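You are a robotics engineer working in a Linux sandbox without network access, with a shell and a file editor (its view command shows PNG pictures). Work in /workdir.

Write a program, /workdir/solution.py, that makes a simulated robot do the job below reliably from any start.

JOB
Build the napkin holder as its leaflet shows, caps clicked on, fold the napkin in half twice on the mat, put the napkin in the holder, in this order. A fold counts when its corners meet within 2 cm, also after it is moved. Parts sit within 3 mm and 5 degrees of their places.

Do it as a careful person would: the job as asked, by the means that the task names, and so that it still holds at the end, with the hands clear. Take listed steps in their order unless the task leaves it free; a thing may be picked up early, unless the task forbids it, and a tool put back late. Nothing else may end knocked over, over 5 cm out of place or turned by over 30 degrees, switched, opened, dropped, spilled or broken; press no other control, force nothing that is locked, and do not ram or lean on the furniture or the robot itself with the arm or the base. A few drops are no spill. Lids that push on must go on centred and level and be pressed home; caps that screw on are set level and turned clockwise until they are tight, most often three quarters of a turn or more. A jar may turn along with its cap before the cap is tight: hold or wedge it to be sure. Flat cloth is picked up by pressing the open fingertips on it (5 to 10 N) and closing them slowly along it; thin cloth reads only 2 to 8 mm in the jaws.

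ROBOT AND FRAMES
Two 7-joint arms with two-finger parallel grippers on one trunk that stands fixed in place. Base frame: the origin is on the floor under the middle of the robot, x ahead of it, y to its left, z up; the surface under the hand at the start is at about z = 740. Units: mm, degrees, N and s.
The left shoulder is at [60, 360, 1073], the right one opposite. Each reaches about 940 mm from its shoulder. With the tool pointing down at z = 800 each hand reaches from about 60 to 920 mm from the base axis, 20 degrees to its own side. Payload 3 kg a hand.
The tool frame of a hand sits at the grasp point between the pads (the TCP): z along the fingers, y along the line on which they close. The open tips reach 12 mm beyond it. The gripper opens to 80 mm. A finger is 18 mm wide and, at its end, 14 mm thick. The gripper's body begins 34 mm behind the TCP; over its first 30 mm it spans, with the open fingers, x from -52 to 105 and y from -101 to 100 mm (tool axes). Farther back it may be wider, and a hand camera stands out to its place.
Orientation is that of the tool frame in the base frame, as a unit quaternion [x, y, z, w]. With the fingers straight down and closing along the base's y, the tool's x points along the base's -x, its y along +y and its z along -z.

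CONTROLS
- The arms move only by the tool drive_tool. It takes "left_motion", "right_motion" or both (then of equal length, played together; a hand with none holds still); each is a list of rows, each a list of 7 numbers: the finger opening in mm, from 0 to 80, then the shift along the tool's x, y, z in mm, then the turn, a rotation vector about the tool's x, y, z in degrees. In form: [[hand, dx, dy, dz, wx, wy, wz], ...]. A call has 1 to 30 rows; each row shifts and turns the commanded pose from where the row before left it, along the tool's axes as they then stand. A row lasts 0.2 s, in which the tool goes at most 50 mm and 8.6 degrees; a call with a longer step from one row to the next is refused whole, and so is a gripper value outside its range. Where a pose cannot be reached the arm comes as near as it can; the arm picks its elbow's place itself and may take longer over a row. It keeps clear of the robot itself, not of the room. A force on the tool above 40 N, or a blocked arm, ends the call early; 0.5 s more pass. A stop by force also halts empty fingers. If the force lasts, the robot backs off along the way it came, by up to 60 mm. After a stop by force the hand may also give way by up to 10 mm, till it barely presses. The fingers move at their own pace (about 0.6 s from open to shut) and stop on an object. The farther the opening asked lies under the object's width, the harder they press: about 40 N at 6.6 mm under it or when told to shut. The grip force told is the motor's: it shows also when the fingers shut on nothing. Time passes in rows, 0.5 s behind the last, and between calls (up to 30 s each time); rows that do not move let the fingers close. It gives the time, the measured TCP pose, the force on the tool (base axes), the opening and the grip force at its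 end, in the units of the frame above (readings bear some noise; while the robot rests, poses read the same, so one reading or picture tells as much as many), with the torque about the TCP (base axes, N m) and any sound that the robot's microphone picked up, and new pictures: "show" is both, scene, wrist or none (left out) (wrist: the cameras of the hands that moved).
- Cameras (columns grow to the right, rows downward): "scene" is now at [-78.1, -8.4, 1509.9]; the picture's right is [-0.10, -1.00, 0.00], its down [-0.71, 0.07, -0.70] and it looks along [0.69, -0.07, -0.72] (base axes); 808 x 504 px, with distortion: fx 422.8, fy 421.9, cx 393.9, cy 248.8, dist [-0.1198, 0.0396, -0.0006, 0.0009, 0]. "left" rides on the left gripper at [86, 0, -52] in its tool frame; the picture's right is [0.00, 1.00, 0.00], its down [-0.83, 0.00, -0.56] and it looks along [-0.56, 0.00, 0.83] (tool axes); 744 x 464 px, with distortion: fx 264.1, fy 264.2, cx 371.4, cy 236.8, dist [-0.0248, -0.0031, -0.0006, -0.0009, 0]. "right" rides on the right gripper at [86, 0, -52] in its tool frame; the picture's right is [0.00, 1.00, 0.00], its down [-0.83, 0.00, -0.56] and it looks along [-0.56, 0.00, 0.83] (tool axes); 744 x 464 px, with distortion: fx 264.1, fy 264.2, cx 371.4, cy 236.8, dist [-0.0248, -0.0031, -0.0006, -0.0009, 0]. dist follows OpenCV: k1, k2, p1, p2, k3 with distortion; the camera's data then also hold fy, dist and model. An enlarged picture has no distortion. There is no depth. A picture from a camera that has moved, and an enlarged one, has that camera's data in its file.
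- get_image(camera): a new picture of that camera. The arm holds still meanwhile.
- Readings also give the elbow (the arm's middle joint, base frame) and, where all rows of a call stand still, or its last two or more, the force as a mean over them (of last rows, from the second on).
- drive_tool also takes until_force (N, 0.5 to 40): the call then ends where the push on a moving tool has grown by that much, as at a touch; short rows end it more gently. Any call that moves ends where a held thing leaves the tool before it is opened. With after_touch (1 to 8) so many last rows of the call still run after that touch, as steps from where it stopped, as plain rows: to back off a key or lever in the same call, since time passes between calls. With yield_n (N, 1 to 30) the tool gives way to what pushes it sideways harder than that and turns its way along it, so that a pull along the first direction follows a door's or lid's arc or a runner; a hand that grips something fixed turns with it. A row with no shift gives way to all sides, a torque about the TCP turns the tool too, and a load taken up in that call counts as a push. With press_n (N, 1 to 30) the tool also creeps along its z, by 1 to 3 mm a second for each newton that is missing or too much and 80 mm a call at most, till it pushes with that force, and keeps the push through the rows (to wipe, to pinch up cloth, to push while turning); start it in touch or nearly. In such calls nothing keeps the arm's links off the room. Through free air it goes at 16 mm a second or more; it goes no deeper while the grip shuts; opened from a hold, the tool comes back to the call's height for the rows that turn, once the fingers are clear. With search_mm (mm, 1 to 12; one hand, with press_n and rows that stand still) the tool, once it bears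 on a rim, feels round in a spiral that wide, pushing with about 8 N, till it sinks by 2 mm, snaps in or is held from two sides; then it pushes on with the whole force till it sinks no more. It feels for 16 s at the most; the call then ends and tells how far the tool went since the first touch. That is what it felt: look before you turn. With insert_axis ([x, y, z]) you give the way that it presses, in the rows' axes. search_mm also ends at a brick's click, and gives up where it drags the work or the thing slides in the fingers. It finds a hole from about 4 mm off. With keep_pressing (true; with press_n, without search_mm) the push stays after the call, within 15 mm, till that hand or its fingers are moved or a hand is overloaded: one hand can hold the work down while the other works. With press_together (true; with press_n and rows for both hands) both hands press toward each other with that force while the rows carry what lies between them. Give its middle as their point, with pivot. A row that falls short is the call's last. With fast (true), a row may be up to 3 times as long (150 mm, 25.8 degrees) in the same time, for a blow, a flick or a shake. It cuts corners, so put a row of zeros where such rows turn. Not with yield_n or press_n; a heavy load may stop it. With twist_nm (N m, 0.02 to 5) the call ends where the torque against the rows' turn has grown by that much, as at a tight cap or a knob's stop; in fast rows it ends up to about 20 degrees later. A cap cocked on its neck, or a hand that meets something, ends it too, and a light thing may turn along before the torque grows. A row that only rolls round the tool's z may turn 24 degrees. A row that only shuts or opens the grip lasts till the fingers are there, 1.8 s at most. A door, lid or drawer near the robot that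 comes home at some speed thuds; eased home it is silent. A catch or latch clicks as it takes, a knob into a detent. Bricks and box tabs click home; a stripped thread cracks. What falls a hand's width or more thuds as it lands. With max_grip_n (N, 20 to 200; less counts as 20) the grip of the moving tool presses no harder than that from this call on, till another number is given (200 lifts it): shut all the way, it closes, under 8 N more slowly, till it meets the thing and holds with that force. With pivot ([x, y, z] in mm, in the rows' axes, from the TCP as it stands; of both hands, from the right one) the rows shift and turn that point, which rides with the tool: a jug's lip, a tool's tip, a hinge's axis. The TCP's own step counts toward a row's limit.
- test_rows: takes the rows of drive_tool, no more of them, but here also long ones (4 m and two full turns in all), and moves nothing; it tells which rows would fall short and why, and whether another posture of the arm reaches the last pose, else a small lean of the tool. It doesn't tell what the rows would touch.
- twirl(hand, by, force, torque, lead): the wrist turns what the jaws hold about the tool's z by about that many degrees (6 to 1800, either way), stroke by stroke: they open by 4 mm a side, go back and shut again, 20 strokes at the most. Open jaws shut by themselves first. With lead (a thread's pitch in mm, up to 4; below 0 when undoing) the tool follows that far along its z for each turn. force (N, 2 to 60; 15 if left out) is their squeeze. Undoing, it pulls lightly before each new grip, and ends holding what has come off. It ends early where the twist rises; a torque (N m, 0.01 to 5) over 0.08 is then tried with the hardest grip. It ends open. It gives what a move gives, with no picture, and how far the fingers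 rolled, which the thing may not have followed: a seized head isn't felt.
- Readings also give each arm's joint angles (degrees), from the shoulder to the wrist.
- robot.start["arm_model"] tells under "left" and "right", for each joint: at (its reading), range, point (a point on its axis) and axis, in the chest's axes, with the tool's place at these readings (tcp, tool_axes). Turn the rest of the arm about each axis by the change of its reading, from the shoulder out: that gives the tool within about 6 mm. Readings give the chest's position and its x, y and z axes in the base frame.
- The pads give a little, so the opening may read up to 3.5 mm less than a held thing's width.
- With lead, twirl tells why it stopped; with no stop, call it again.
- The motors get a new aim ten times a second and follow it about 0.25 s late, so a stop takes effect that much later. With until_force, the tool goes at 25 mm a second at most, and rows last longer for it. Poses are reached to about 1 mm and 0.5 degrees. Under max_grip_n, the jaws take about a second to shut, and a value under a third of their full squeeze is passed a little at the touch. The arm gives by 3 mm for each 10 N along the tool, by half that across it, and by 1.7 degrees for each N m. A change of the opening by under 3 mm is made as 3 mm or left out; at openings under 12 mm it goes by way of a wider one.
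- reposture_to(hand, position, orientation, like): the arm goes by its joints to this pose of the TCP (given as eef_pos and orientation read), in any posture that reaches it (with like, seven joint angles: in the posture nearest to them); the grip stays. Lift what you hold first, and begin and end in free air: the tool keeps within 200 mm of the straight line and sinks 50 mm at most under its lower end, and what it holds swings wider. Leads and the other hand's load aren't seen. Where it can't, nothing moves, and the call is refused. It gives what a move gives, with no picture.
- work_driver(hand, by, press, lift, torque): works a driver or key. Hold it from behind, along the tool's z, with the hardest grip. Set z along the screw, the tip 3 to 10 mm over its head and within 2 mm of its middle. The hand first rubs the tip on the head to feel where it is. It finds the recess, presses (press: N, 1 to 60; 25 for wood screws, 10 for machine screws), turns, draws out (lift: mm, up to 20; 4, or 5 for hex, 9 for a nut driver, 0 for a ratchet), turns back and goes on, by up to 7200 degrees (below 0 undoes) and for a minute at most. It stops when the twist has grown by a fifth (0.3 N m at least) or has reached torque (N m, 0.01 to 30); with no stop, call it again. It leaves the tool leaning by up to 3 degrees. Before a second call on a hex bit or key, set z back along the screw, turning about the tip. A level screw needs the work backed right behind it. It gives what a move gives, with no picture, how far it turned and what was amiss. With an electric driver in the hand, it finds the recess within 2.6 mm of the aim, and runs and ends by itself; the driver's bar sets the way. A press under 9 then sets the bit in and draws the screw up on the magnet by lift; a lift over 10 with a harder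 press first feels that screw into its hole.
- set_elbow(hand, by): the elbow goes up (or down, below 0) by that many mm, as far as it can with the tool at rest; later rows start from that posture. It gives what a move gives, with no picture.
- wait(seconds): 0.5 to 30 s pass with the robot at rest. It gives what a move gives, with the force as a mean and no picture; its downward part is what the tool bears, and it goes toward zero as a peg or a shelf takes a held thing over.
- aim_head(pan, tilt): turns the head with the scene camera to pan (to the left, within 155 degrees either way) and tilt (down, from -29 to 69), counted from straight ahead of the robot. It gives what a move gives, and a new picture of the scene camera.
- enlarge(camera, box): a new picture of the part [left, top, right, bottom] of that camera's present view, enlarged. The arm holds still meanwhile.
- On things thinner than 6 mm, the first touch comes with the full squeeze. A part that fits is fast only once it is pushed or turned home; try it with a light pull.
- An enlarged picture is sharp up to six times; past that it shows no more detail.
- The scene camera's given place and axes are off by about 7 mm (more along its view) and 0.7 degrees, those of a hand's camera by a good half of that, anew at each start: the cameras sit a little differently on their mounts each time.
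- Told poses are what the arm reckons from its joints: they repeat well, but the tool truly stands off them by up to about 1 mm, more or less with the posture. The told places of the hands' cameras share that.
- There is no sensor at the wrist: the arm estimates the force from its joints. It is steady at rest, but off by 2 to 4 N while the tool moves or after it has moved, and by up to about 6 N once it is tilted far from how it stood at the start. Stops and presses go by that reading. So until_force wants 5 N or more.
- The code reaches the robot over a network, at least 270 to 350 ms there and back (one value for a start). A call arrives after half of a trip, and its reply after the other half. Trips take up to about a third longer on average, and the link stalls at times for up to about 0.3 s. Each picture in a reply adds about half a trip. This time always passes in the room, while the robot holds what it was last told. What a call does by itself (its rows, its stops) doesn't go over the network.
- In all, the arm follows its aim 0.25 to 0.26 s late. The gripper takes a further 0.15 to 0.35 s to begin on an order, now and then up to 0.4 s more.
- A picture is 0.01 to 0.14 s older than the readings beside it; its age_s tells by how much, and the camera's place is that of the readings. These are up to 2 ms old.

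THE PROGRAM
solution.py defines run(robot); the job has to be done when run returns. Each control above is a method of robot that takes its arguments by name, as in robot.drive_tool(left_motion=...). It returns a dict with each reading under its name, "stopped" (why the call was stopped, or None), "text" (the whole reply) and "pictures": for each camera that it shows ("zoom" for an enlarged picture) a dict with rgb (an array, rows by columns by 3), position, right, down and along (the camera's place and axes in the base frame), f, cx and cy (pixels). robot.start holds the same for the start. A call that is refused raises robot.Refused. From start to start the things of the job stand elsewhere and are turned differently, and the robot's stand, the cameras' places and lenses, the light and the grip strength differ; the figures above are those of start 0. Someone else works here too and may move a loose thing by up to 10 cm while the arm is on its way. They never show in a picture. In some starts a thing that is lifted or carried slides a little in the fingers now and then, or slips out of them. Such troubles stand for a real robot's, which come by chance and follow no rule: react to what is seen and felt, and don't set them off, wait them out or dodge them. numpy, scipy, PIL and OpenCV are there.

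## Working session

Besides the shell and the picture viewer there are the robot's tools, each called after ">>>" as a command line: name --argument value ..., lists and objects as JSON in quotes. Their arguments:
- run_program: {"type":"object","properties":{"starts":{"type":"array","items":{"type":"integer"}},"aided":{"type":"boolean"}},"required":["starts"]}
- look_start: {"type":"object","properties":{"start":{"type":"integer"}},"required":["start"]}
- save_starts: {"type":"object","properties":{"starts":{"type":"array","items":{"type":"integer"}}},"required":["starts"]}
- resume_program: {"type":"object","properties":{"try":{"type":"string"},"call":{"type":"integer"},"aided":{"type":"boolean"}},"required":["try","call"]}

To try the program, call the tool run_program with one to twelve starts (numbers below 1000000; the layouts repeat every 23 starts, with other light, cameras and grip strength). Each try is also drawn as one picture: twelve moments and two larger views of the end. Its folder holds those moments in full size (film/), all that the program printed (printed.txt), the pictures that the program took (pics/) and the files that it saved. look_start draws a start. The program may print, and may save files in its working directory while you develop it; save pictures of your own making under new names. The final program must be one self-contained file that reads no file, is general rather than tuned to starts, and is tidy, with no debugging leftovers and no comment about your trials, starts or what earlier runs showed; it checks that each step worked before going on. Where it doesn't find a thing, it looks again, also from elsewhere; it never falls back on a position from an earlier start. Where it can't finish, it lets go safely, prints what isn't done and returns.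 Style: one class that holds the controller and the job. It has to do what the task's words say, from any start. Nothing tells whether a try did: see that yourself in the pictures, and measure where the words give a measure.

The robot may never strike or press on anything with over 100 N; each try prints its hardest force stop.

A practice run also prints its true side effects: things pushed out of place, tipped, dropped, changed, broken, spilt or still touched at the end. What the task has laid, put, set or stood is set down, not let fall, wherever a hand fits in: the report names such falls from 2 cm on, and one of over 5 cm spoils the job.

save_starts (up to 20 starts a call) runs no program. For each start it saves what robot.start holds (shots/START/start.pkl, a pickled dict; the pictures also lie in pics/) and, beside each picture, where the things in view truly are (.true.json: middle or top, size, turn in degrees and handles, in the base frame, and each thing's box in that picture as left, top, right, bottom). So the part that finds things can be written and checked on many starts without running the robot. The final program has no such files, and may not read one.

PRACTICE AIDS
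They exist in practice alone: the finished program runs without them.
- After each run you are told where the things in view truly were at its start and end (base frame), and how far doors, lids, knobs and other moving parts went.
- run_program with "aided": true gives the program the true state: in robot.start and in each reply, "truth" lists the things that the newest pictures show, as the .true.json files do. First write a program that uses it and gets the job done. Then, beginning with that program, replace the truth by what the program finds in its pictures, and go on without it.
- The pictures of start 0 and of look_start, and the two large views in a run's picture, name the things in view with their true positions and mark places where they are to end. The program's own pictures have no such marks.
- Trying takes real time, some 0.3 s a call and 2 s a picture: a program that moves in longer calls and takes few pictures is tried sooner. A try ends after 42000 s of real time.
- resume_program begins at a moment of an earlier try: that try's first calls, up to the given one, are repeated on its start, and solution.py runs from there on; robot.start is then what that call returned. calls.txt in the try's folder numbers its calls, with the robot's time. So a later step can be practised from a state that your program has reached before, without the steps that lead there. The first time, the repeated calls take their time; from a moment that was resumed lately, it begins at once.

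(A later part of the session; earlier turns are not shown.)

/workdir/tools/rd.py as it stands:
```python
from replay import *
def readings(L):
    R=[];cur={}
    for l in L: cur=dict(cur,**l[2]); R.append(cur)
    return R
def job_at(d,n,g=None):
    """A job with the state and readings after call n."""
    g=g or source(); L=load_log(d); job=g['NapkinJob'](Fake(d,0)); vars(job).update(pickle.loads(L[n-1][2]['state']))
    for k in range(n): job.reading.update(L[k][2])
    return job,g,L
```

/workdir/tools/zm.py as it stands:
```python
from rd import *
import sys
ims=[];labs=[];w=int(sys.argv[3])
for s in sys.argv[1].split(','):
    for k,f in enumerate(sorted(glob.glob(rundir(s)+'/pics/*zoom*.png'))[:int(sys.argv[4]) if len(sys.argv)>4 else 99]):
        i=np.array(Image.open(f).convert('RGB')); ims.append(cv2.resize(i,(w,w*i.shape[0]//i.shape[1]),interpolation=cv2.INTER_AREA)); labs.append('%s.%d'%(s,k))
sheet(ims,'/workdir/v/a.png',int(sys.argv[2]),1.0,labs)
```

>>> run_program --starts '[471,479,475,472,480,460,477,461,465,474,462,466]' --aided true

```text
start 471: the program ran to its end; ended at 321 s after 135 calls; force stops 0; side effects: none; picture: runs/244_start471/film.png
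truly, at the start (base frame, mm): holder middle [589.0, -79.0, 768.0], turned -74.0 degrees; snowflake panel middle [560.0, -292.0, 764.0], turned 9.0 degrees; lettered panel middle [565.0, -327.0, 764.0], turned 9.0 degrees; snowflake panel middle [571.0, -363.0, 764.0], turned 9.0 degrees; lettered panel middle [576.0, -398.0, 764.0], turned 9.0 degrees; snow cap middle [816.0, -70.0, 750.0], turned -71.0 degrees; snow cap middle [781.0, -256.0, 750.0], turned 163.0 degrees; snow cap middle [786.0, -186.0, 750.0], turned 69.0 degrees; snow cap middle [726.0, -364.0, 750.0], turned 39.0 degrees; napkin middle [720.0, 312.0, 741.0], its own corners [[541.0, 467.0, 741.0], [563.0, 135.0, 741.0], [898.0, 163.0, 741.0], [877.0, 481.0, 741.0]], 98% lying open; mat top [710.0, 260.0, 740.0], turned 90.0 degrees; holder top [589.0, -79.0, 748.0], turned 106.0 degrees; panel rest middle [568.0, -345.0, 748.0], turned -81.0 degrees; long snowflake arm middle [585.0, -472.0, 746.0], turned -3.0 degrees; long snowflake arm middle [585.0, -538.0, 746.0], turned 1.0 degrees
truly, at the end (base frame, mm): holder middle [589.0, -79.0, 768.0], turned -74.0 degrees; snowflake panel middle [560.0, -292.0, 764.0], turned 9.0 degrees; lettered panel middle [565.0, -327.0, 764.0], turned 9.0 degrees; snowflake panel middle [571.0, -363.0, 764.0], turned 9.0 degrees; lettered panel middle [576.0, -398.0, 764.0], turned 9.0 degrees; snow cap middle [816.0, -70.0, 750.0], turned -71.0 degrees; snow cap middle [781.0, -256.0, 750.0], turned 163.0 degrees; snow cap middle [786.0, -186.0, 750.0], turned 69.0 degrees; napkin middle [626.0, 238.0, 742.0], its own corners [[730.0, 286.0, 744.0], [726.0, 286.0, 741.0], [728.0, 287.0, 742.0], [727.0, 285.0, 743.0]], 26% lying open; mat top [710.0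, 260.0, 740.0], turned 90.0 degrees; holder top [589.0, -79.0, 748.0], turned 106.0 degrees; star ornament pack middle [550.0, 760.0, 778.0], turned -90.0 degrees; snowflake ornament pack middle [650.0, 760.0, 778.0], turned -84.0 degrees
calls 135 time 320

start 479: the program ran to its end; ended at 302 s after 135 calls; force stops 0; side effects: none; picture: runs/244_start479/film.png
truly, at the start (base frame, mm): holder middle [596.0, -92.0, 768.0], turned -87.0 degrees; snowflake panel middle [583.0, -257.0, 764.0], turned 0.0 degrees; lettered panel middle [583.0, -293.0, 764.0], turned 0.0 degrees; snowflake panel middle [583.0, -329.0, 764.0], turned 0.0 degrees; lettered panel middle [583.0, -365.0, 764.0], turned 0.0 degrees; snow cap middle [809.0, 44.0, 750.0], turned -147.0 degrees; snow cap middle [781.0, -103.0, 750.0], turned -62.0 degrees; snow cap middle [737.0, -302.0, 750.0], turned 151.0 degrees; snow cap middle [791.0, -216.0, 750.0], turned 111.0 degrees; napkin middle [683.0, 305.0, 741.0], its own corners [[492.0, 444.0, 741.0], [542.0, 115.0, 741.0], [873.0, 171.0, 741.0], [825.0, 487.0, 741.0]], 98% lying open; mat top [710.0, 260.0, 740.0], turned 90.0 degrees; holder top [596.0, -92.0, 748.0], turned 93.0 degrees; panel rest middle [583.0, -311.0, 748.0], turned -90.0 degrees; long snowflake arm middle [585.0, -472.0, 746.0], turned -3.0 degrees; long snowflake arm middle [735.0, -472.0, 746.0], turned 3.0 degrees; napkin holder leaflet middle [944.0, -165.0, 873.0], turned -90.0 degrees
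truly, at the end (base frame, mm): holder middle [596.0, -92.0, 768.0], turned -87.0 degrees; snowflake panel middle [583.0, -257.0, 764.0], turned 0.0 degrees; lettered panel middle [583.0, -293.0, 764.0], turned 0.0 degrees; snowflake panel middle [583.0, -329.0, 764.0], turned 0.0 degrees; lettered panel middle [583.0, -365.0, 764.0], turned 0.0 degrees; snow cap middle [809.0, 44.0, 750.0], turned -147.0 degrees; snow cap middle [781.0, -103.0, 750.0], turned -62.0 degrees; snow cap middle [737.0, -302.0, 750.0], turned 151.0 degrees; snow cap middle [791.0, -216.0, 750.0], turned 111.0 degrees; napkin middle [629.0, 215.0, 742.0], its own corners [[733.0, 264.0, 744.0], [726.0, 263.0, 741.0], [730.0, 264.0, 742.0], [728.0, 263.0, 743.0]], 26% lying open; mat top [710.0, 260.0, 740.0], turned 90.0 degrees; holder top [596.0, -92.0, 748.0], turned 93.0 degrees
calls 135 time 302

start 475: the program ran to its end; ended at 335 s after 144 calls; force stops 0; side effects: none; picture: runs/244_start475/film.png
truly, at the start (base frame, mm): holder middle [563.0, 23.0, 768.0], turned -88.0 degrees; snowflake panel middle [621.0, -145.0, 764.0], turned 1.0 degrees; lettered panel middle [622.0, -181.0, 764.0], turned 1.0 degrees; snowflake panel middle [622.0, -217.0, 764.0], turned 1.0 degrees; lettered panel middle [623.0, -253.0, 764.0], turned 1.0 degrees; snow cap middle [749.0, 15.0, 750.0], turned -96.0 degrees; snow cap middle [811.0, 28.0, 750.0], turned -123.0 degrees; snow cap middle [764.0, -142.0, 750.0], turned -39.0 degrees; snow cap middle [761.0, -87.0, 750.0], turned -137.0 degrees; napkin middle [671.0, 390.0, 741.0], its own corners [[451.0, 476.0, 741.0], [582.0, 170.0, 741.0], [889.0, 309.0, 741.0], [762.0, 601.0, 741.0]], 98% lying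 open; mat top [710.0, 360.0, 740.0], turned 90.0 degrees; holder top [563.0, 23.0, 748.0], turned 92.0 degrees; panel rest middle [622.0, -199.0, 748.0], turned -89.0 degrees; long snowflake arm middle [585.0, -372.0, 746.0], turned -3.0 degrees; long snowflake arm middle [585.0, -438.0, 746.0], turned 1.0 degrees; long snowflake arm middle [735.0, -372.0, 746.0], turned 3.0 degrees
truly, at the end (base frame, mm): holder middle [563.0, 23.0, 768.0], turned -88.0 degrees; snowflake panel middle [621.0, -145.0, 764.0], turned 1.0 degrees; lettered panel middle [622.0, -181.0, 764.0], turned 1.0 degrees; snowflake panel middle [622.0, -217.0, 764.0], turned 1.0 degrees; lettered panel middle [623.0, -253.0, 764.0], turned 1.0 degrees; snow cap middle [749.0, 15.0, 750.0], turned -96.0 degrees; snow cap middle [811.0, 28.0, 750.0], turned -123.0 degrees; snow cap middle [764.0, -142.0, 750.0], turned -39.0 degrees; snow cap middle [761.0, -87.0, 750.0], turned -137.0 degrees; napkin middle [602.0, 294.0, 742.0], its own corners [[698.0, 359.0, 743.0], [691.0, 359.0, 741.0], [694.0, 359.0, 742.0], [694.0, 356.0, 742.0]], 26% lying open; mat top [710.0, 360.0, 740.0], turned 90.0 degrees; holder top [563.0, 23.0, 748.0], turned 92.0 degrees
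calls 144 time 334

start 472: the program ran to its end; ended at 300 s after 136 calls; force stops 0; side effects: none; picture: runs/244_start472/film.png
truly, at the start (base frame, mm): holder middle [615.0, -286.0, 768.0], turned 86.0 degrees; snowflake panel middle [530.0, -482.0, 764.0], turned -18.0 degrees; lettered panel middle [519.0, -516.0, 764.0], turned -18.0 degrees; snowflake panel middle [508.0, -550.0, 764.0], turned -18.0 degrees; lettered panel middle [497.0, -584.0, 764.0], turned -18.0 degrees; snow cap middle [782.0, -181.0, 750.0], turned -86.0 degrees; snow cap middle [780.0, -229.0, 750.0], turned -61.0 degrees; snow cap middle [799.0, -310.0, 750.0], turned -96.0 degrees; snow cap middle [797.0, -432.0, 750.0], turned 54.0 degrees; napkin middle [750.0, 98.0, 741.0], its own corners [[564.0, 245.0, 741.0], [601.0, -86.0, 741.0], [935.0, -42.0, 741.0], [899.0, 274.0, 741.0]], 98% lying open; mat top [710.0, 60.0, 740.0], turned 90.0 degrees; holder top [615.0, -286.0, 748.0], turned -94.0 degrees; panel rest middle [514.0, -533.0, 748.0], turned -108.0 degrees; long snowflake arm middle [585.0, -672.0, 746.0], turned -3.0 degrees; long snowflake arm middle [585.0, -738.0, 746.0], turned 1.0 degrees
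truly, at the end (base frame, mm): holder middle [615.0, -286.0, 768.0], turned 86.0 degrees; snowflake panel middle [530.0, -482.0, 764.0], turned -18.0 degrees; lettered panel middle [519.0, -516.0, 764.0], turned -18.0 degrees; snowflake panel middle [508.0, -550.0, 764.0], turned -18.0 degrees; lettered panel middle [497.0, -584.0, 764.0], turned -18.0 degrees; snow cap middle [782.0, -181.0, 750.0], turned -86.0 degrees; snow cap middle [780.0, -229.0, 750.0], turned -61.0 degrees; snow cap middle [799.0, -310.0, 750.0], turned -96.0 degrees; snow cap middle [797.0, -432.0, 750.0], turned 54.0 degrees; napkin middle [612.0, 34.0, 742.0], its own corners [[694.0, 113.0, 743.0], [689.0, 115.0, 741.0], [691.0, 114.0, 741.0], [691.0, 112.0, 742.0]], 26% lying open; mat top [710.0, 60.0, 740.0], turned 90.0 degrees; holder top [615.0, -286.0, 748.0], turned -94.0 degrees
calls 136 time 300

start 480: the program ran to its end; ended at 344 s after 141 calls; force stops 0; side effects: none; picture: runs/244_start480/film.png
truly, at the start (base frame, mm): holder middle [583.0, -13.0, 768.0], turned -89.0 degrees; snowflake panel middle [632.0, -189.0, 764.0], turned -1.0 degrees; lettered panel middle [632.0, -225.0, 764.0], turned -1.0 degrees; snowflake panel middle [631.0, -261.0, 764.0], turned -1.0 degrees; lettered panel middle [631.0, -297.0, 764.0], turned -1.0 degrees; snow cap middle [798.0, -161.0, 750.0], turned -34.0 degrees; snow cap middle [748.0, 87.0, 750.0], turned -34.0 degrees; snow cap middle [804.0, -2.0, 750.0], turned -66.0 degrees; snow cap middle [756.0, -131.0, 750.0], turned -89.0 degrees; napkin middle [740.0, 376.0, 741.0], its own corners [[532.0, 490.0, 741.0], [624.0, 170.0, 741.0], [946.0, 269.0, 741.0], [858.0, 574.0, 741.0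]], 98% lying open; mat top [710.0, 360.0, 740.0], turned 90.0 degrees; holder top [583.0, -13.0, 748.0], turned 91.0 degrees; panel rest middle [632.0, -243.0, 748.0], turned -91.0 degrees; long snowflake arm middle [585.0, -372.0, 746.0], turned -3.0 degrees; long snowflake arm middle [735.0, -372.0, 746.0], turned 3.0 degrees; long snowflake arm middle [585.0, -438.0, 746.0], turned 1.0 degrees
truly, at the end (base frame, mm): holder middle [583.0, -13.0, 768.0], turned -89.0 degrees; snowflake panel middle [632.0, -189.0, 764.0], turned -1.0 degrees; lettered panel middle [632.0, -225.0, 764.0], turned -1.0 degrees; snowflake panel middle [631.0, -261.0, 764.0], turned -1.0 degrees; lettered panel middle [631.0, -297.0, 764.0], turned -1.0 degrees; snow cap middle [798.0, -161.0, 750.0], turned -34.0 degrees; snow cap middle [748.0, 87.0, 750.0], turned -34.0 degrees; snow cap middle [804.0, -2.0, 750.0], turned -66.0 degrees; snow cap middle [756.0, -131.0, 750.0], turned -89.0 degrees; napkin middle [639.0, 267.0, 742.0], its own corners [[744.0, 316.0, 743.0], [734.0, 318.0, 741.0], [742.0, 314.0, 741.0], [740.0, 314.0, 742.0]], 27% lying open; mat top [710.0, 360.0, 740.0], turned 90.0 degrees; holder top [583.0, -13.0, 748.0], turned 91.0 degrees
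calls 141 time 343

start 460: the program ran to its end; ended at 324 s after 135 calls; force stops 0; side effects: none; picture: runs/244_start460/film.png
truly, at the start (base frame, mm): holder middle [559.0, -224.0, 768.0], turned -90.0 degrees; snowflake panel middle [542.0, -397.0, 764.0], turned -5.0 degrees; lettered panel middle [539.0, -433.0, 764.0], turned -5.0 degrees; snowflake panel middle [536.0, -469.0, 764.0], turned -5.0 degrees; lettered panel middle [533.0, -505.0, 764.0], turned -5.0 degrees; snow cap middle [799.0, -342.0, 750.0], turned -120.0 degrees; snow cap middle [808.0, -161.0, 750.0], turned -72.0 degrees; snow cap middle [744.0, -293.0, 750.0], turned -70.0 degrees; snow cap middle [723.0, -125.0, 750.0], turned 54.0 degrees; napkin middle [725.0, 181.0, 741.0], its own corners [[540.0, 328.0, 741.0], [576.0, -4.0, 741.0], [910.0, 40.0, 741.0], [874.0, 356.0, 741.0]], 98% lying open; mat top [710.0, 110.0, 740.0], turned 90.0 degrees; holder top [559.0, -224.0, 748.0], turned 90.0 degrees; panel rest middle [538.0, -451.0, 748.0], turned -95.0 degrees; long snowflake arm middle [585.0, -622.0, 746.0], turned -3.0 degrees; long snowflake arm middle [585.0, -688.0, 746.0], turned 1.0 degrees; long snowflake arm middle [735.0, -622.0, 746.0], turned 3.0 degrees
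truly, at the end (base frame, mm): holder middle [559.0, -224.0, 768.0], turned -90.0 degrees; snowflake panel middle [542.0, -397.0, 764.0], turned -5.0 degrees; lettered panel middle [539.0, -433.0, 764.0], turned -5.0 degrees; snowflake panel middle [536.0, -469.0, 764.0], turned -5.0 degrees; lettered panel middle [533.0, -505.0, 764.0], turned -5.0 degrees; snow cap middle [799.0, -342.0, 750.0], turned -120.0 degrees; snow cap middle [808.0, -161.0, 750.0], turned -72.0 degrees; snow cap middle [744.0, -293.0, 750.0], turned -70.0 degrees; snow cap middle [723.0, -125.0, 750.0], turned 54.0 degrees; napkin middle [603.0, 39.0, 742.0], its own corners [[683.0, 121.0, 744.0], [679.0, 118.0, 741.0], [681.0, 120.0, 742.0], [680.0, 118.0, 743.0]], 26% lying open; mat top [710.0, 110.0, 740.0], turned 90.0 degrees; holder top [559.0, -224.0, 748.0], turned 90.0 degrees; panel rest middle [538.0, -451.0, 748.0], turned -95.0 degrees
calls 135 time 324

start 477: the program ran to its end; ended at 339 s after 139 calls; force stops 0; side effects: none; picture: runs/244_start477/film.png
truly, at the start (base frame, mm): holder middle [563.0, -137.0, 768.0], turned -103.0 degrees; snowflake panel middle [566.0, -339.0, 764.0], turned 1.0 degrees; lettered panel middle [566.0, -375.0, 764.0], turned 1.0 degrees; snowflake panel middle [567.0, -411.0, 764.0], turned 1.0 degrees; lettered panel middle [568.0, -447.0, 764.0], turned 1.0 degrees; snow cap middle [796.0, -26.0, 750.0], turned -103.0 degrees; snow cap middle [748.0, -106.0, 750.0], turned 128.0 degrees; snow cap middle [752.0, -238.0, 750.0], turned -106.0 degrees; snow cap middle [717.0, -315.0, 750.0], turned -76.0 degrees; napkin middle [715.0, 263.0, 741.0], its own corners [[525.0, 403.0, 741.0], [572.0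, 73.0, 741.0], [905.0, 128.0, 741.0], [858.0, 444.0, 741.0]], 98% lying open; mat top [710.0, 210.0, 740.0], turned 90.0 degrees; holder top [563.0, -137.0, 748.0], turned 77.0 degrees; panel rest middle [567.0, -393.0, 748.0], turned -89.0 degrees; long snowflake arm middle [585.0, -522.0, 746.0], turned -3.0 degrees; long snowflake arm middle [585.0, -588.0, 746.0], turned 1.0 degrees
truly, at the end (base frame, mm): holder middle [563.0, -137.0, 768.0], turned -103.0 degrees; snowflake panel middle [566.0, -339.0, 764.0], turned 1.0 degrees; lettered panel middle [566.0, -375.0, 764.0], turned 1.0 degrees; snowflake panel middle [567.0, -411.0, 764.0], turned 1.0 degrees; lettered panel middle [568.0, -447.0, 764.0], turned 1.0 degrees; snow cap middle [796.0, -26.0, 750.0], turned -103.0 degrees; snow cap middle [748.0, -106.0, 750.0], turned 128.0 degrees; snow cap middle [752.0, -238.0, 750.0], turned -106.0 degrees; snow cap middle [717.0, -315.0, 750.0], turned -76.0 degrees; napkin middle [621.0, 153.0, 742.0], its own corners [[725.0, 201.0, 743.0], [720.0, 202.0, 741.0], [722.0, 200.0, 741.0], [721.0, 199.0, 742.0]], 26% lying open; mat top [710.0, 210.0, 740.0], turned 90.0 degrees; holder top [563.0, -137.0, 748.0], turned 77.0 degrees
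calls 139 time 338

start 461: the program ran to its end; ended at 587 s after 246 calls; force stops 0; side effects: none; picture: runs/244_start461/film.png
truly, at the start (base frame, mm): holder middle [623.0, 5.0, 768.0], turned -85.0 degrees; snowflake panel middle [591.0, -191.0, 764.0], turned -7.0 degrees; lettered panel middle [587.0, -227.0, 764.0], turned -7.0 degrees; snowflake panel middle [582.0, -263.0, 764.0], turned -7.0 degrees; lettered panel middle [578.0, -299.0, 764.0], turned -7.0 degrees; snow cap middle [791.0, -140.0, 750.0], turned -171.0 degrees; snow cap middle [801.0, 12.0, 750.0], turned -178.0 degrees; snow cap middle [788.0, -36.0, 750.0], turned -100.0 degrees; snow cap middle [792.0, -245.0, 750.0], turned 100.0 degrees; napkin middle [692.0, 365.0, 741.0], its own corners [[490.0, 489.0, 741.0], [567.0, 164.0, 741.0], [893.0, 248.0, 741.0], [818.0, 558.0, 741.0]], 98% lying open; mat top [710.0, 360.0, 740.0], turned 90.0 degrees; holder top [623.0, 5.0, 748.0], turned 95.0 degrees; panel rest middle [584.0, -245.0, 748.0], turned -97.0 degrees; long snowflake arm middle [585.0, -372.0, 746.0], turned -3.0 degrees; long snowflake arm middle [585.0, -438.0, 746.0], turned 1.0 degrees; long snowflake arm middle [735.0, -372.0, 746.0], turned 3.0 degrees
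truly, at the end (base frame, mm): holder middle [623.0, 5.0, 768.0], turned -85.0 degrees; snowflake panel middle [591.0, -191.0, 764.0], turned -7.0 degrees; lettered panel middle [587.0, -227.0, 764.0], turned -7.0 degrees; snowflake panel middle [582.0, -263.0, 764.0], turned -7.0 degrees; lettered panel middle [578.0, -299.0, 764.0], turned -7.0 degrees; snow cap middle [791.0, -140.0, 750.0], turned -171.0 degrees; snow cap middle [801.0, 12.0, 750.0], turned -178.0 degrees; snow cap middle [788.0, -36.0, 750.0], turned -100.0 degrees; snow cap middle [792.0, -245.0, 750.0], turned 100.0 degrees; napkin middle [597.0, 291.0, 743.0], its own corners [[687.0, 361.0, 741.0], [681.0, 362.0, 741.0], [696.0, 346.0, 741.0], [694.0, 344.0, 742.0]], 27% lying open; mat top [710.0, 360.0, 740.0], turned 90.0 degrees; holder top [623.0, 5.0, 748.0], turned 95.0 degrees
the ridge doesn't hold all the layers
the ridge doesn't hold all the layers
the jaws don't hold all the layers
the jaws don't hold all the layers
calls 246 time 587

start 465: the program ran to its end; ended at 522 s after 234 calls; force stops 0; side effects: none; picture: runs/244_start465/film.png
truly, at the start (base frame, mm): holder middle [647.0, -97.0, 768.0], turned -84.0 degrees; snowflake panel middle [649.0, -290.0, 764.0], turned -9.0 degrees; lettered panel middle [643.0, -326.0, 764.0], turned -9.0 degrees; snowflake panel middle [638.0, -361.0, 764.0], turned -9.0 degrees; lettered panel middle [632.0, -397.0, 764.0], turned -9.0 degrees; snow cap middle [814.0, -24.0, 750.0], turned -109.0 degrees; snow cap middle [816.0, 42.0, 750.0], turned -106.0 degrees; snow cap middle [813.0, -125.0, 750.0], turned -93.0 degrees; snow cap middle [798.0, -356.0, 750.0], turned 149.0 degrees; napkin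 middle [652.0, 278.0, 741.0], its own corners [[496.0, 456.0, 741.0], [472.0, 123.0, 741.0], [808.0, 105.0, 741.0], [831.0, 424.0, 741.0]], 98% lying open; mat top [710.0, 260.0, 740.0], turned 90.0 degrees; holder top [647.0, -97.0, 748.0], turned 96.0 degrees; panel rest middle [640.0, -344.0, 748.0], turned -99.0 degrees; long snowflake arm middle [585.0, -472.0, 746.0], turned -3.0 degrees; long snowflake arm middle [585.0, -538.0, 746.0], turned 1.0 degrees; long snowflake arm middle [735.0, -472.0, 746.0], turned 3.0 degrees
truly, at the end (base frame, mm): holder middle [647.0, -97.0, 768.0], turned -84.0 degrees; snowflake panel middle [649.0, -290.0, 764.0], turned -9.0 degrees; lettered panel middle [643.0, -326.0, 764.0], turned -9.0 degrees; snowflake panel middle [638.0, -361.0, 764.0], turned -9.0 degrees; lettered panel middle [632.0, -397.0, 764.0], turned -9.0 degrees; snow cap middle [814.0, -24.0, 750.0], turned -109.0 degrees; snow cap middle [816.0, 42.0, 750.0], turned -106.0 degrees; snow cap middle [813.0, -125.0, 750.0], turned -93.0 degrees; snow cap middle [798.0, -356.0, 750.0], turned 149.0 degrees; napkin middle [549.0, 116.0, 742.0], its own corners [[703.0, 221.0, 741.0], [373.0, 168.0, 741.0], [364.0, 146.0, 741.0], [690.0, 223.0, 741.0]], 51% lying open; mat top [710.0, 260.0, 740.0], turned 90.0 degrees; holder top [647.0, -97.0, 748.0], turned 96.0 degrees; napkin holder leaflet middle [944.0, -165.0, 873.0], turned -90.0 degrees; panel rest middle [640.0, -344.0, 748.0], turned -99.0 degrees
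the ridge doesn't hold all the layers
the ridge doesn't hold all the layers
the ridge doesn't hold all the layers
the ridge doesn't hold all the layers
calls 234 time 522

start 474: the program ran to its end; ended at 318 s after 139 calls; force stops 0; side effects: none; picture: runs/244_start474/film.png
truly, at the start (base frame, mm): holder middle [559.0, -82.0, 768.0], turned -89.0 degrees; snowflake panel middle [642.0, -272.0, 764.0], turned -12.0 degrees; lettered panel middle [635.0, -307.0, 764.0], turned -12.0 degrees; snowflake panel middle [627.0, -343.0, 764.0], turned -12.0 degrees; lettered panel middle [620.0, -378.0, 764.0], turned -12.0 degrees; snow cap middle [728.0, -23.0, 750.0], turned -96.0 degrees; snow cap middle [792.0, -44.0, 750.0], turned 73.0 degrees; snow cap middle [817.0, -157.0, 750.0], turned -86.0 degrees; snow cap middle [785.0, -285.0, 750.0], turned -114.0 degrees; napkin middle [763.0, 321.0, 741.0], its own corners [[564.0, 449.0, 741.0], [633.0, 123.0, 741.0], [961.0, 199.0, 741.0], [894.0, 511.0, 741.0]], 98% lying open; mat top [710.0, 260.0, 740.0], turned 90.0 degrees; holder top [559.0, -82.0, 748.0], turned 91.0 degrees; panel rest middle [631.0, -325.0, 748.0], turned -102.0 degrees; long snowflake arm middle [585.0, -472.0, 746.0], turned -3.0 degrees; long snowflake arm middle [735.0, -472.0, 746.0], turned 3.0 degrees; long snowflake arm middle [585.0, -538.0, 746.0], turned 1.0 degrees
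truly, at the end (base frame, mm): holder middle [559.0, -82.0, 768.0], turned -89.0 degrees; snowflake panel middle [642.0, -272.0, 764.0], turned -12.0 degrees; lettered panel middle [635.0, -307.0, 764.0], turned -12.0 degrees; snowflake panel middle [627.0, -343.0, 764.0], turned -12.0 degrees; lettered panel middle [620.0, -378.0, 764.0], turned -12.0 degrees; snow cap middle [728.0, -23.0, 750.0], turned -96.0 degrees; snow cap middle [792.0, -44.0, 750.0], turned 73.0 degrees; snow cap middle [817.0, -157.0, 750.0], turned -86.0 degrees; snow cap middle [785.0, -285.0, 750.0], turned -114.0 degrees; napkin middle [643.0, 197.0, 742.0], its own corners [[748.0, 244.0, 743.0], [743.0, 245.0, 741.0], [745.0, 245.0, 742.0], [745.0, 242.0, 742.0]], 26% lying open; mat top [710.0, 260.0, 740.0], turned 90.0 degrees; holder top [559.0, -82.0, 748.0], turned 91.0 degrees
calls 139 time 318

start 462: the program ran to its end; ended at 283 s after 122 calls; force stops 0; side effects: none; picture: runs/244_start462/film.png
truly, at the start (base frame, mm): holder middle [652.0, -169.0, 768.0], turned -93.0 degrees; snowflake panel middle [558.0, -382.0, 764.0], turned 32.0 degrees; lettered panel middle [577.0, -412.0, 764.0], turned 32.0 degrees; snowflake panel middle [596.0, -442.0, 764.0], turned 32.0 degrees; lettered panel middle [616.0, -473.0, 764.0], turned 32.0 degrees; snow cap middle [818.0, -60.0, 750.0], turned 67.0 degrees; snow cap middle [816.0, -185.0, 750.0], turned -79.0 degrees; snow cap middle [755.0, -360.0, 750.0], turned 159.0 degrees; snow cap middle [797.0, -477.0, 750.0], turned 21.0 degrees; napkin middle [695.0, 201.0, 741.0], its own corners [[529.0, 369.0, 741.0], [525.0, 36.0, 741.0], [861.0, 38.0, 741.0], [864.0, 357.0, 741.0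]], 98% lying open; mat top [710.0, 160.0, 740.0], turned 90.0 degrees; holder top [652.0, -169.0, 748.0], turned 87.0 degrees; panel rest middle [587.0, -427.0, 748.0], turned -58.0 degrees; long snowflake arm middle [585.0, -572.0, 746.0], turned -3.0 degrees; long snowflake arm middle [735.0, -572.0, 746.0], turned 3.0 degrees
truly, at the end (base frame, mm): holder middle [652.0, -169.0, 768.0], turned -93.0 degrees; snowflake panel middle [558.0, -382.0, 764.0], turned 32.0 degrees; lettered panel middle [577.0, -412.0, 764.0], turned 32.0 degrees; snowflake panel middle [596.0, -442.0, 764.0], turned 32.0 degrees; lettered panel middle [616.0, -473.0, 764.0], turned 32.0 degrees; snow cap middle [818.0, -60.0, 750.0], turned 67.0 degrees; snow cap middle [816.0, -185.0, 750.0], turned -79.0 degrees; snow cap middle [755.0, -360.0, 750.0], turned 159.0 degrees; snow cap middle [797.0, -477.0, 750.0], turned 21.0 degrees; napkin middle [621.0, 145.0, 742.0], its own corners [[725.0, 194.0, 743.0], [720.0, 194.0, 741.0], [722.0, 194.0, 741.0], [722.0, 191.0, 742.0]], 27% lying open; mat top [710.0, 160.0, 740.0], turned 90.0 degrees; holder top [652.0, -169.0, 748.0], turned 87.0 degrees; star ornament pack middle [550.0, 660.0, 778.0], turned -90.0 degrees; snowflake ornament pack middle [650.0, 660.0, 778.0], turned -84.0 degrees
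calls 122 time 282

start 466: the program ran to its end; ended at 321 s after 133 calls; force stops 0; side effects: none; picture: runs/244_start466/film.png
truly, at the start (base frame, mm): holder middle [620.0, -95.0, 768.0], turned -79.0 degrees; snowflake panel middle [640.0, -294.0, 764.0], turned 8.0 degrees; lettered panel middle [645.0, -330.0, 764.0], turned 8.0 degrees; snowflake panel middle [650.0, -365.0, 764.0], turned 8.0 degrees; lettered panel middle [655.0, -401.0, 764.0], turned 8.0 degrees; snow cap middle [802.0, 19.0, 750.0], turned 141.0 degrees; snow cap middle [805.0, -55.0, 750.0], turned -75.0 degrees; snow cap middle [803.0, -266.0, 750.0], turned 5.0 degrees; snow cap middle [802.0, -130.0, 750.0], turned -2.0 degrees; napkin middle [712.0, 324.0, 741.0], its own corners [[501.0, 430.0, 741.0], [603.0, 114.0, 741.0], [921.0, 223.0, 741.0], [823.0, 526.0, 741.0]], 98% lying open; mat top [710.0, 260.0, 740.0], turned 90.0 degrees; holder top [620.0, -95.0, 748.0], turned 101.0 degrees; panel rest middle [647.0, -347.0, 748.0], turned -82.0 degrees; long snowflake arm middle [585.0, -472.0, 746.0], turned -3.0 degrees; long snowflake arm middle [585.0, -538.0, 746.0], turned 1.0 degrees; long snowflake arm middle [735.0, -472.0, 746.0], turned 3.0 degrees
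truly, at the end (base frame, mm): holder middle [620.0, -95.0, 768.0], turned -79.0 degrees; snowflake panel middle [640.0, -294.0, 764.0], turned 8.0 degrees; lettered panel middle [645.0, -330.0, 764.0], turned 8.0 degrees; snowflake panel middle [650.0, -365.0, 764.0], turned 8.0 degrees; lettered panel middle [655.0, -401.0, 764.0], turned 8.0 degrees; snow cap middle [802.0, 19.0, 750.0], turned 141.0 degrees; snow cap middle [805.0, -55.0, 750.0], turned -75.0 degrees; snow cap middle [803.0, -266.0, 750.0], turned 5.0 degrees; snow cap middle [802.0, -130.0, 750.0], turned -2.0 degrees; napkin middle [621.0, 228.0, 742.0], its own corners [[725.0, 276.0, 744.0], [720.0, 275.0, 741.0], [723.0, 276.0, 742.0], [722.0, 276.0, 743.0]], 27% lying open; mat top [710.0, 260.0, 740.0], turned 90.0 degrees; holder top [620.0, -95.0, 748.0], turned 101.0 degrees
calls 133 time 321
```

```bash
cd /workdir; for d in runs/244_*; do echo "$(cat $d/summary.txt) $(basename $d | cut -c10-)"; done | sort; cd tools; python zm.py 471,472,477,474,479,480,461,462,475,460,465,466 4 380 1
```

```text
V0,32 f7 @81[157,-154,-154,151] (5.2/4.1) e9[2,-7,-1,-2]t16 (5.2/4.1) e5[2,-3,-1,0]t13 462
V0,32 f7 @92[156,-157,-157,150] (4.8/3.6) e10[3,-8,1,0]t15 (4.5/3.8) e5[2,-2,0,-1]t13 466
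V0,32 f7 @98[158,-154,-152,153] (4.0/4.0) e8[3,-6,2,0]t16 (4.4/3.2) e5[5,0,2,3]t13 474
V14,28 f19 @83[167,-158,-166,157] !ridge doesn't ho#93 @121[157,-152,-163,146] !ridge doesn't ho#131 @171[157,-164,-170,147] !ridge doesn't ho#181 @222[165,-157,-166,156] !ridge doesn't ho#232 !ep failed again #234 465
V14,28 f6 @96[154,-151,-148,151] (4.1/2.2) e14[3,-12,-4,-3]t18 (4.1/2.4) e5[3,-2,0,0]t14 477
V14,28 f7 @99[161,-158,-157,156] !ridge doesn't ho#109 @149[158,-157,-160,156] !ridge doesn't ho#159 @188[159,-150,-154,152] (3.4/3.9) e21[0,-17,1,-1]t22 !jaws don't hold #225 !jaws don't hold #245 !ep failed again #246 461
V8,28 f7 @94[157,-153,-152,153] (4.2/4.2) e10[4,-6,0,1]t17 (4.5/4.2) e4[3,-1,1,0]t14 471
V8,28 f8 @102[159,-154,-153,152] (4.3/4.0) e7[2,-5,-1,0]t15 (4.7/3.7) e7[4,-3,0,1]t14 475
V8,28 f8 @94[156,-154,-155,150] (3.5/3.5) e18[0,-17,-3,-4]t18 (3.8/3.8) e7[3,-4,0,-2]t13 479
V8,34 f7 @94[157,-152,-151,152] (4.0/3.8) e9[4,-5,0,1]t16 (4.2/3.8) e5[3,-2,0,0]t14 472
V8,34 f8 @100[155,-154,-153,150] (4.4/3.8) e18[1,-17,-3,-4]t16 (4.4/4.0) e10[3,-7,2,0]t15 480
V8,34 f8 @94[154,-152,-153,148] (4.1/3.5) e17[2,-15,-5,-3]t16 (4.6/2.6) e5[2,-2,0,-1]t13 460
```

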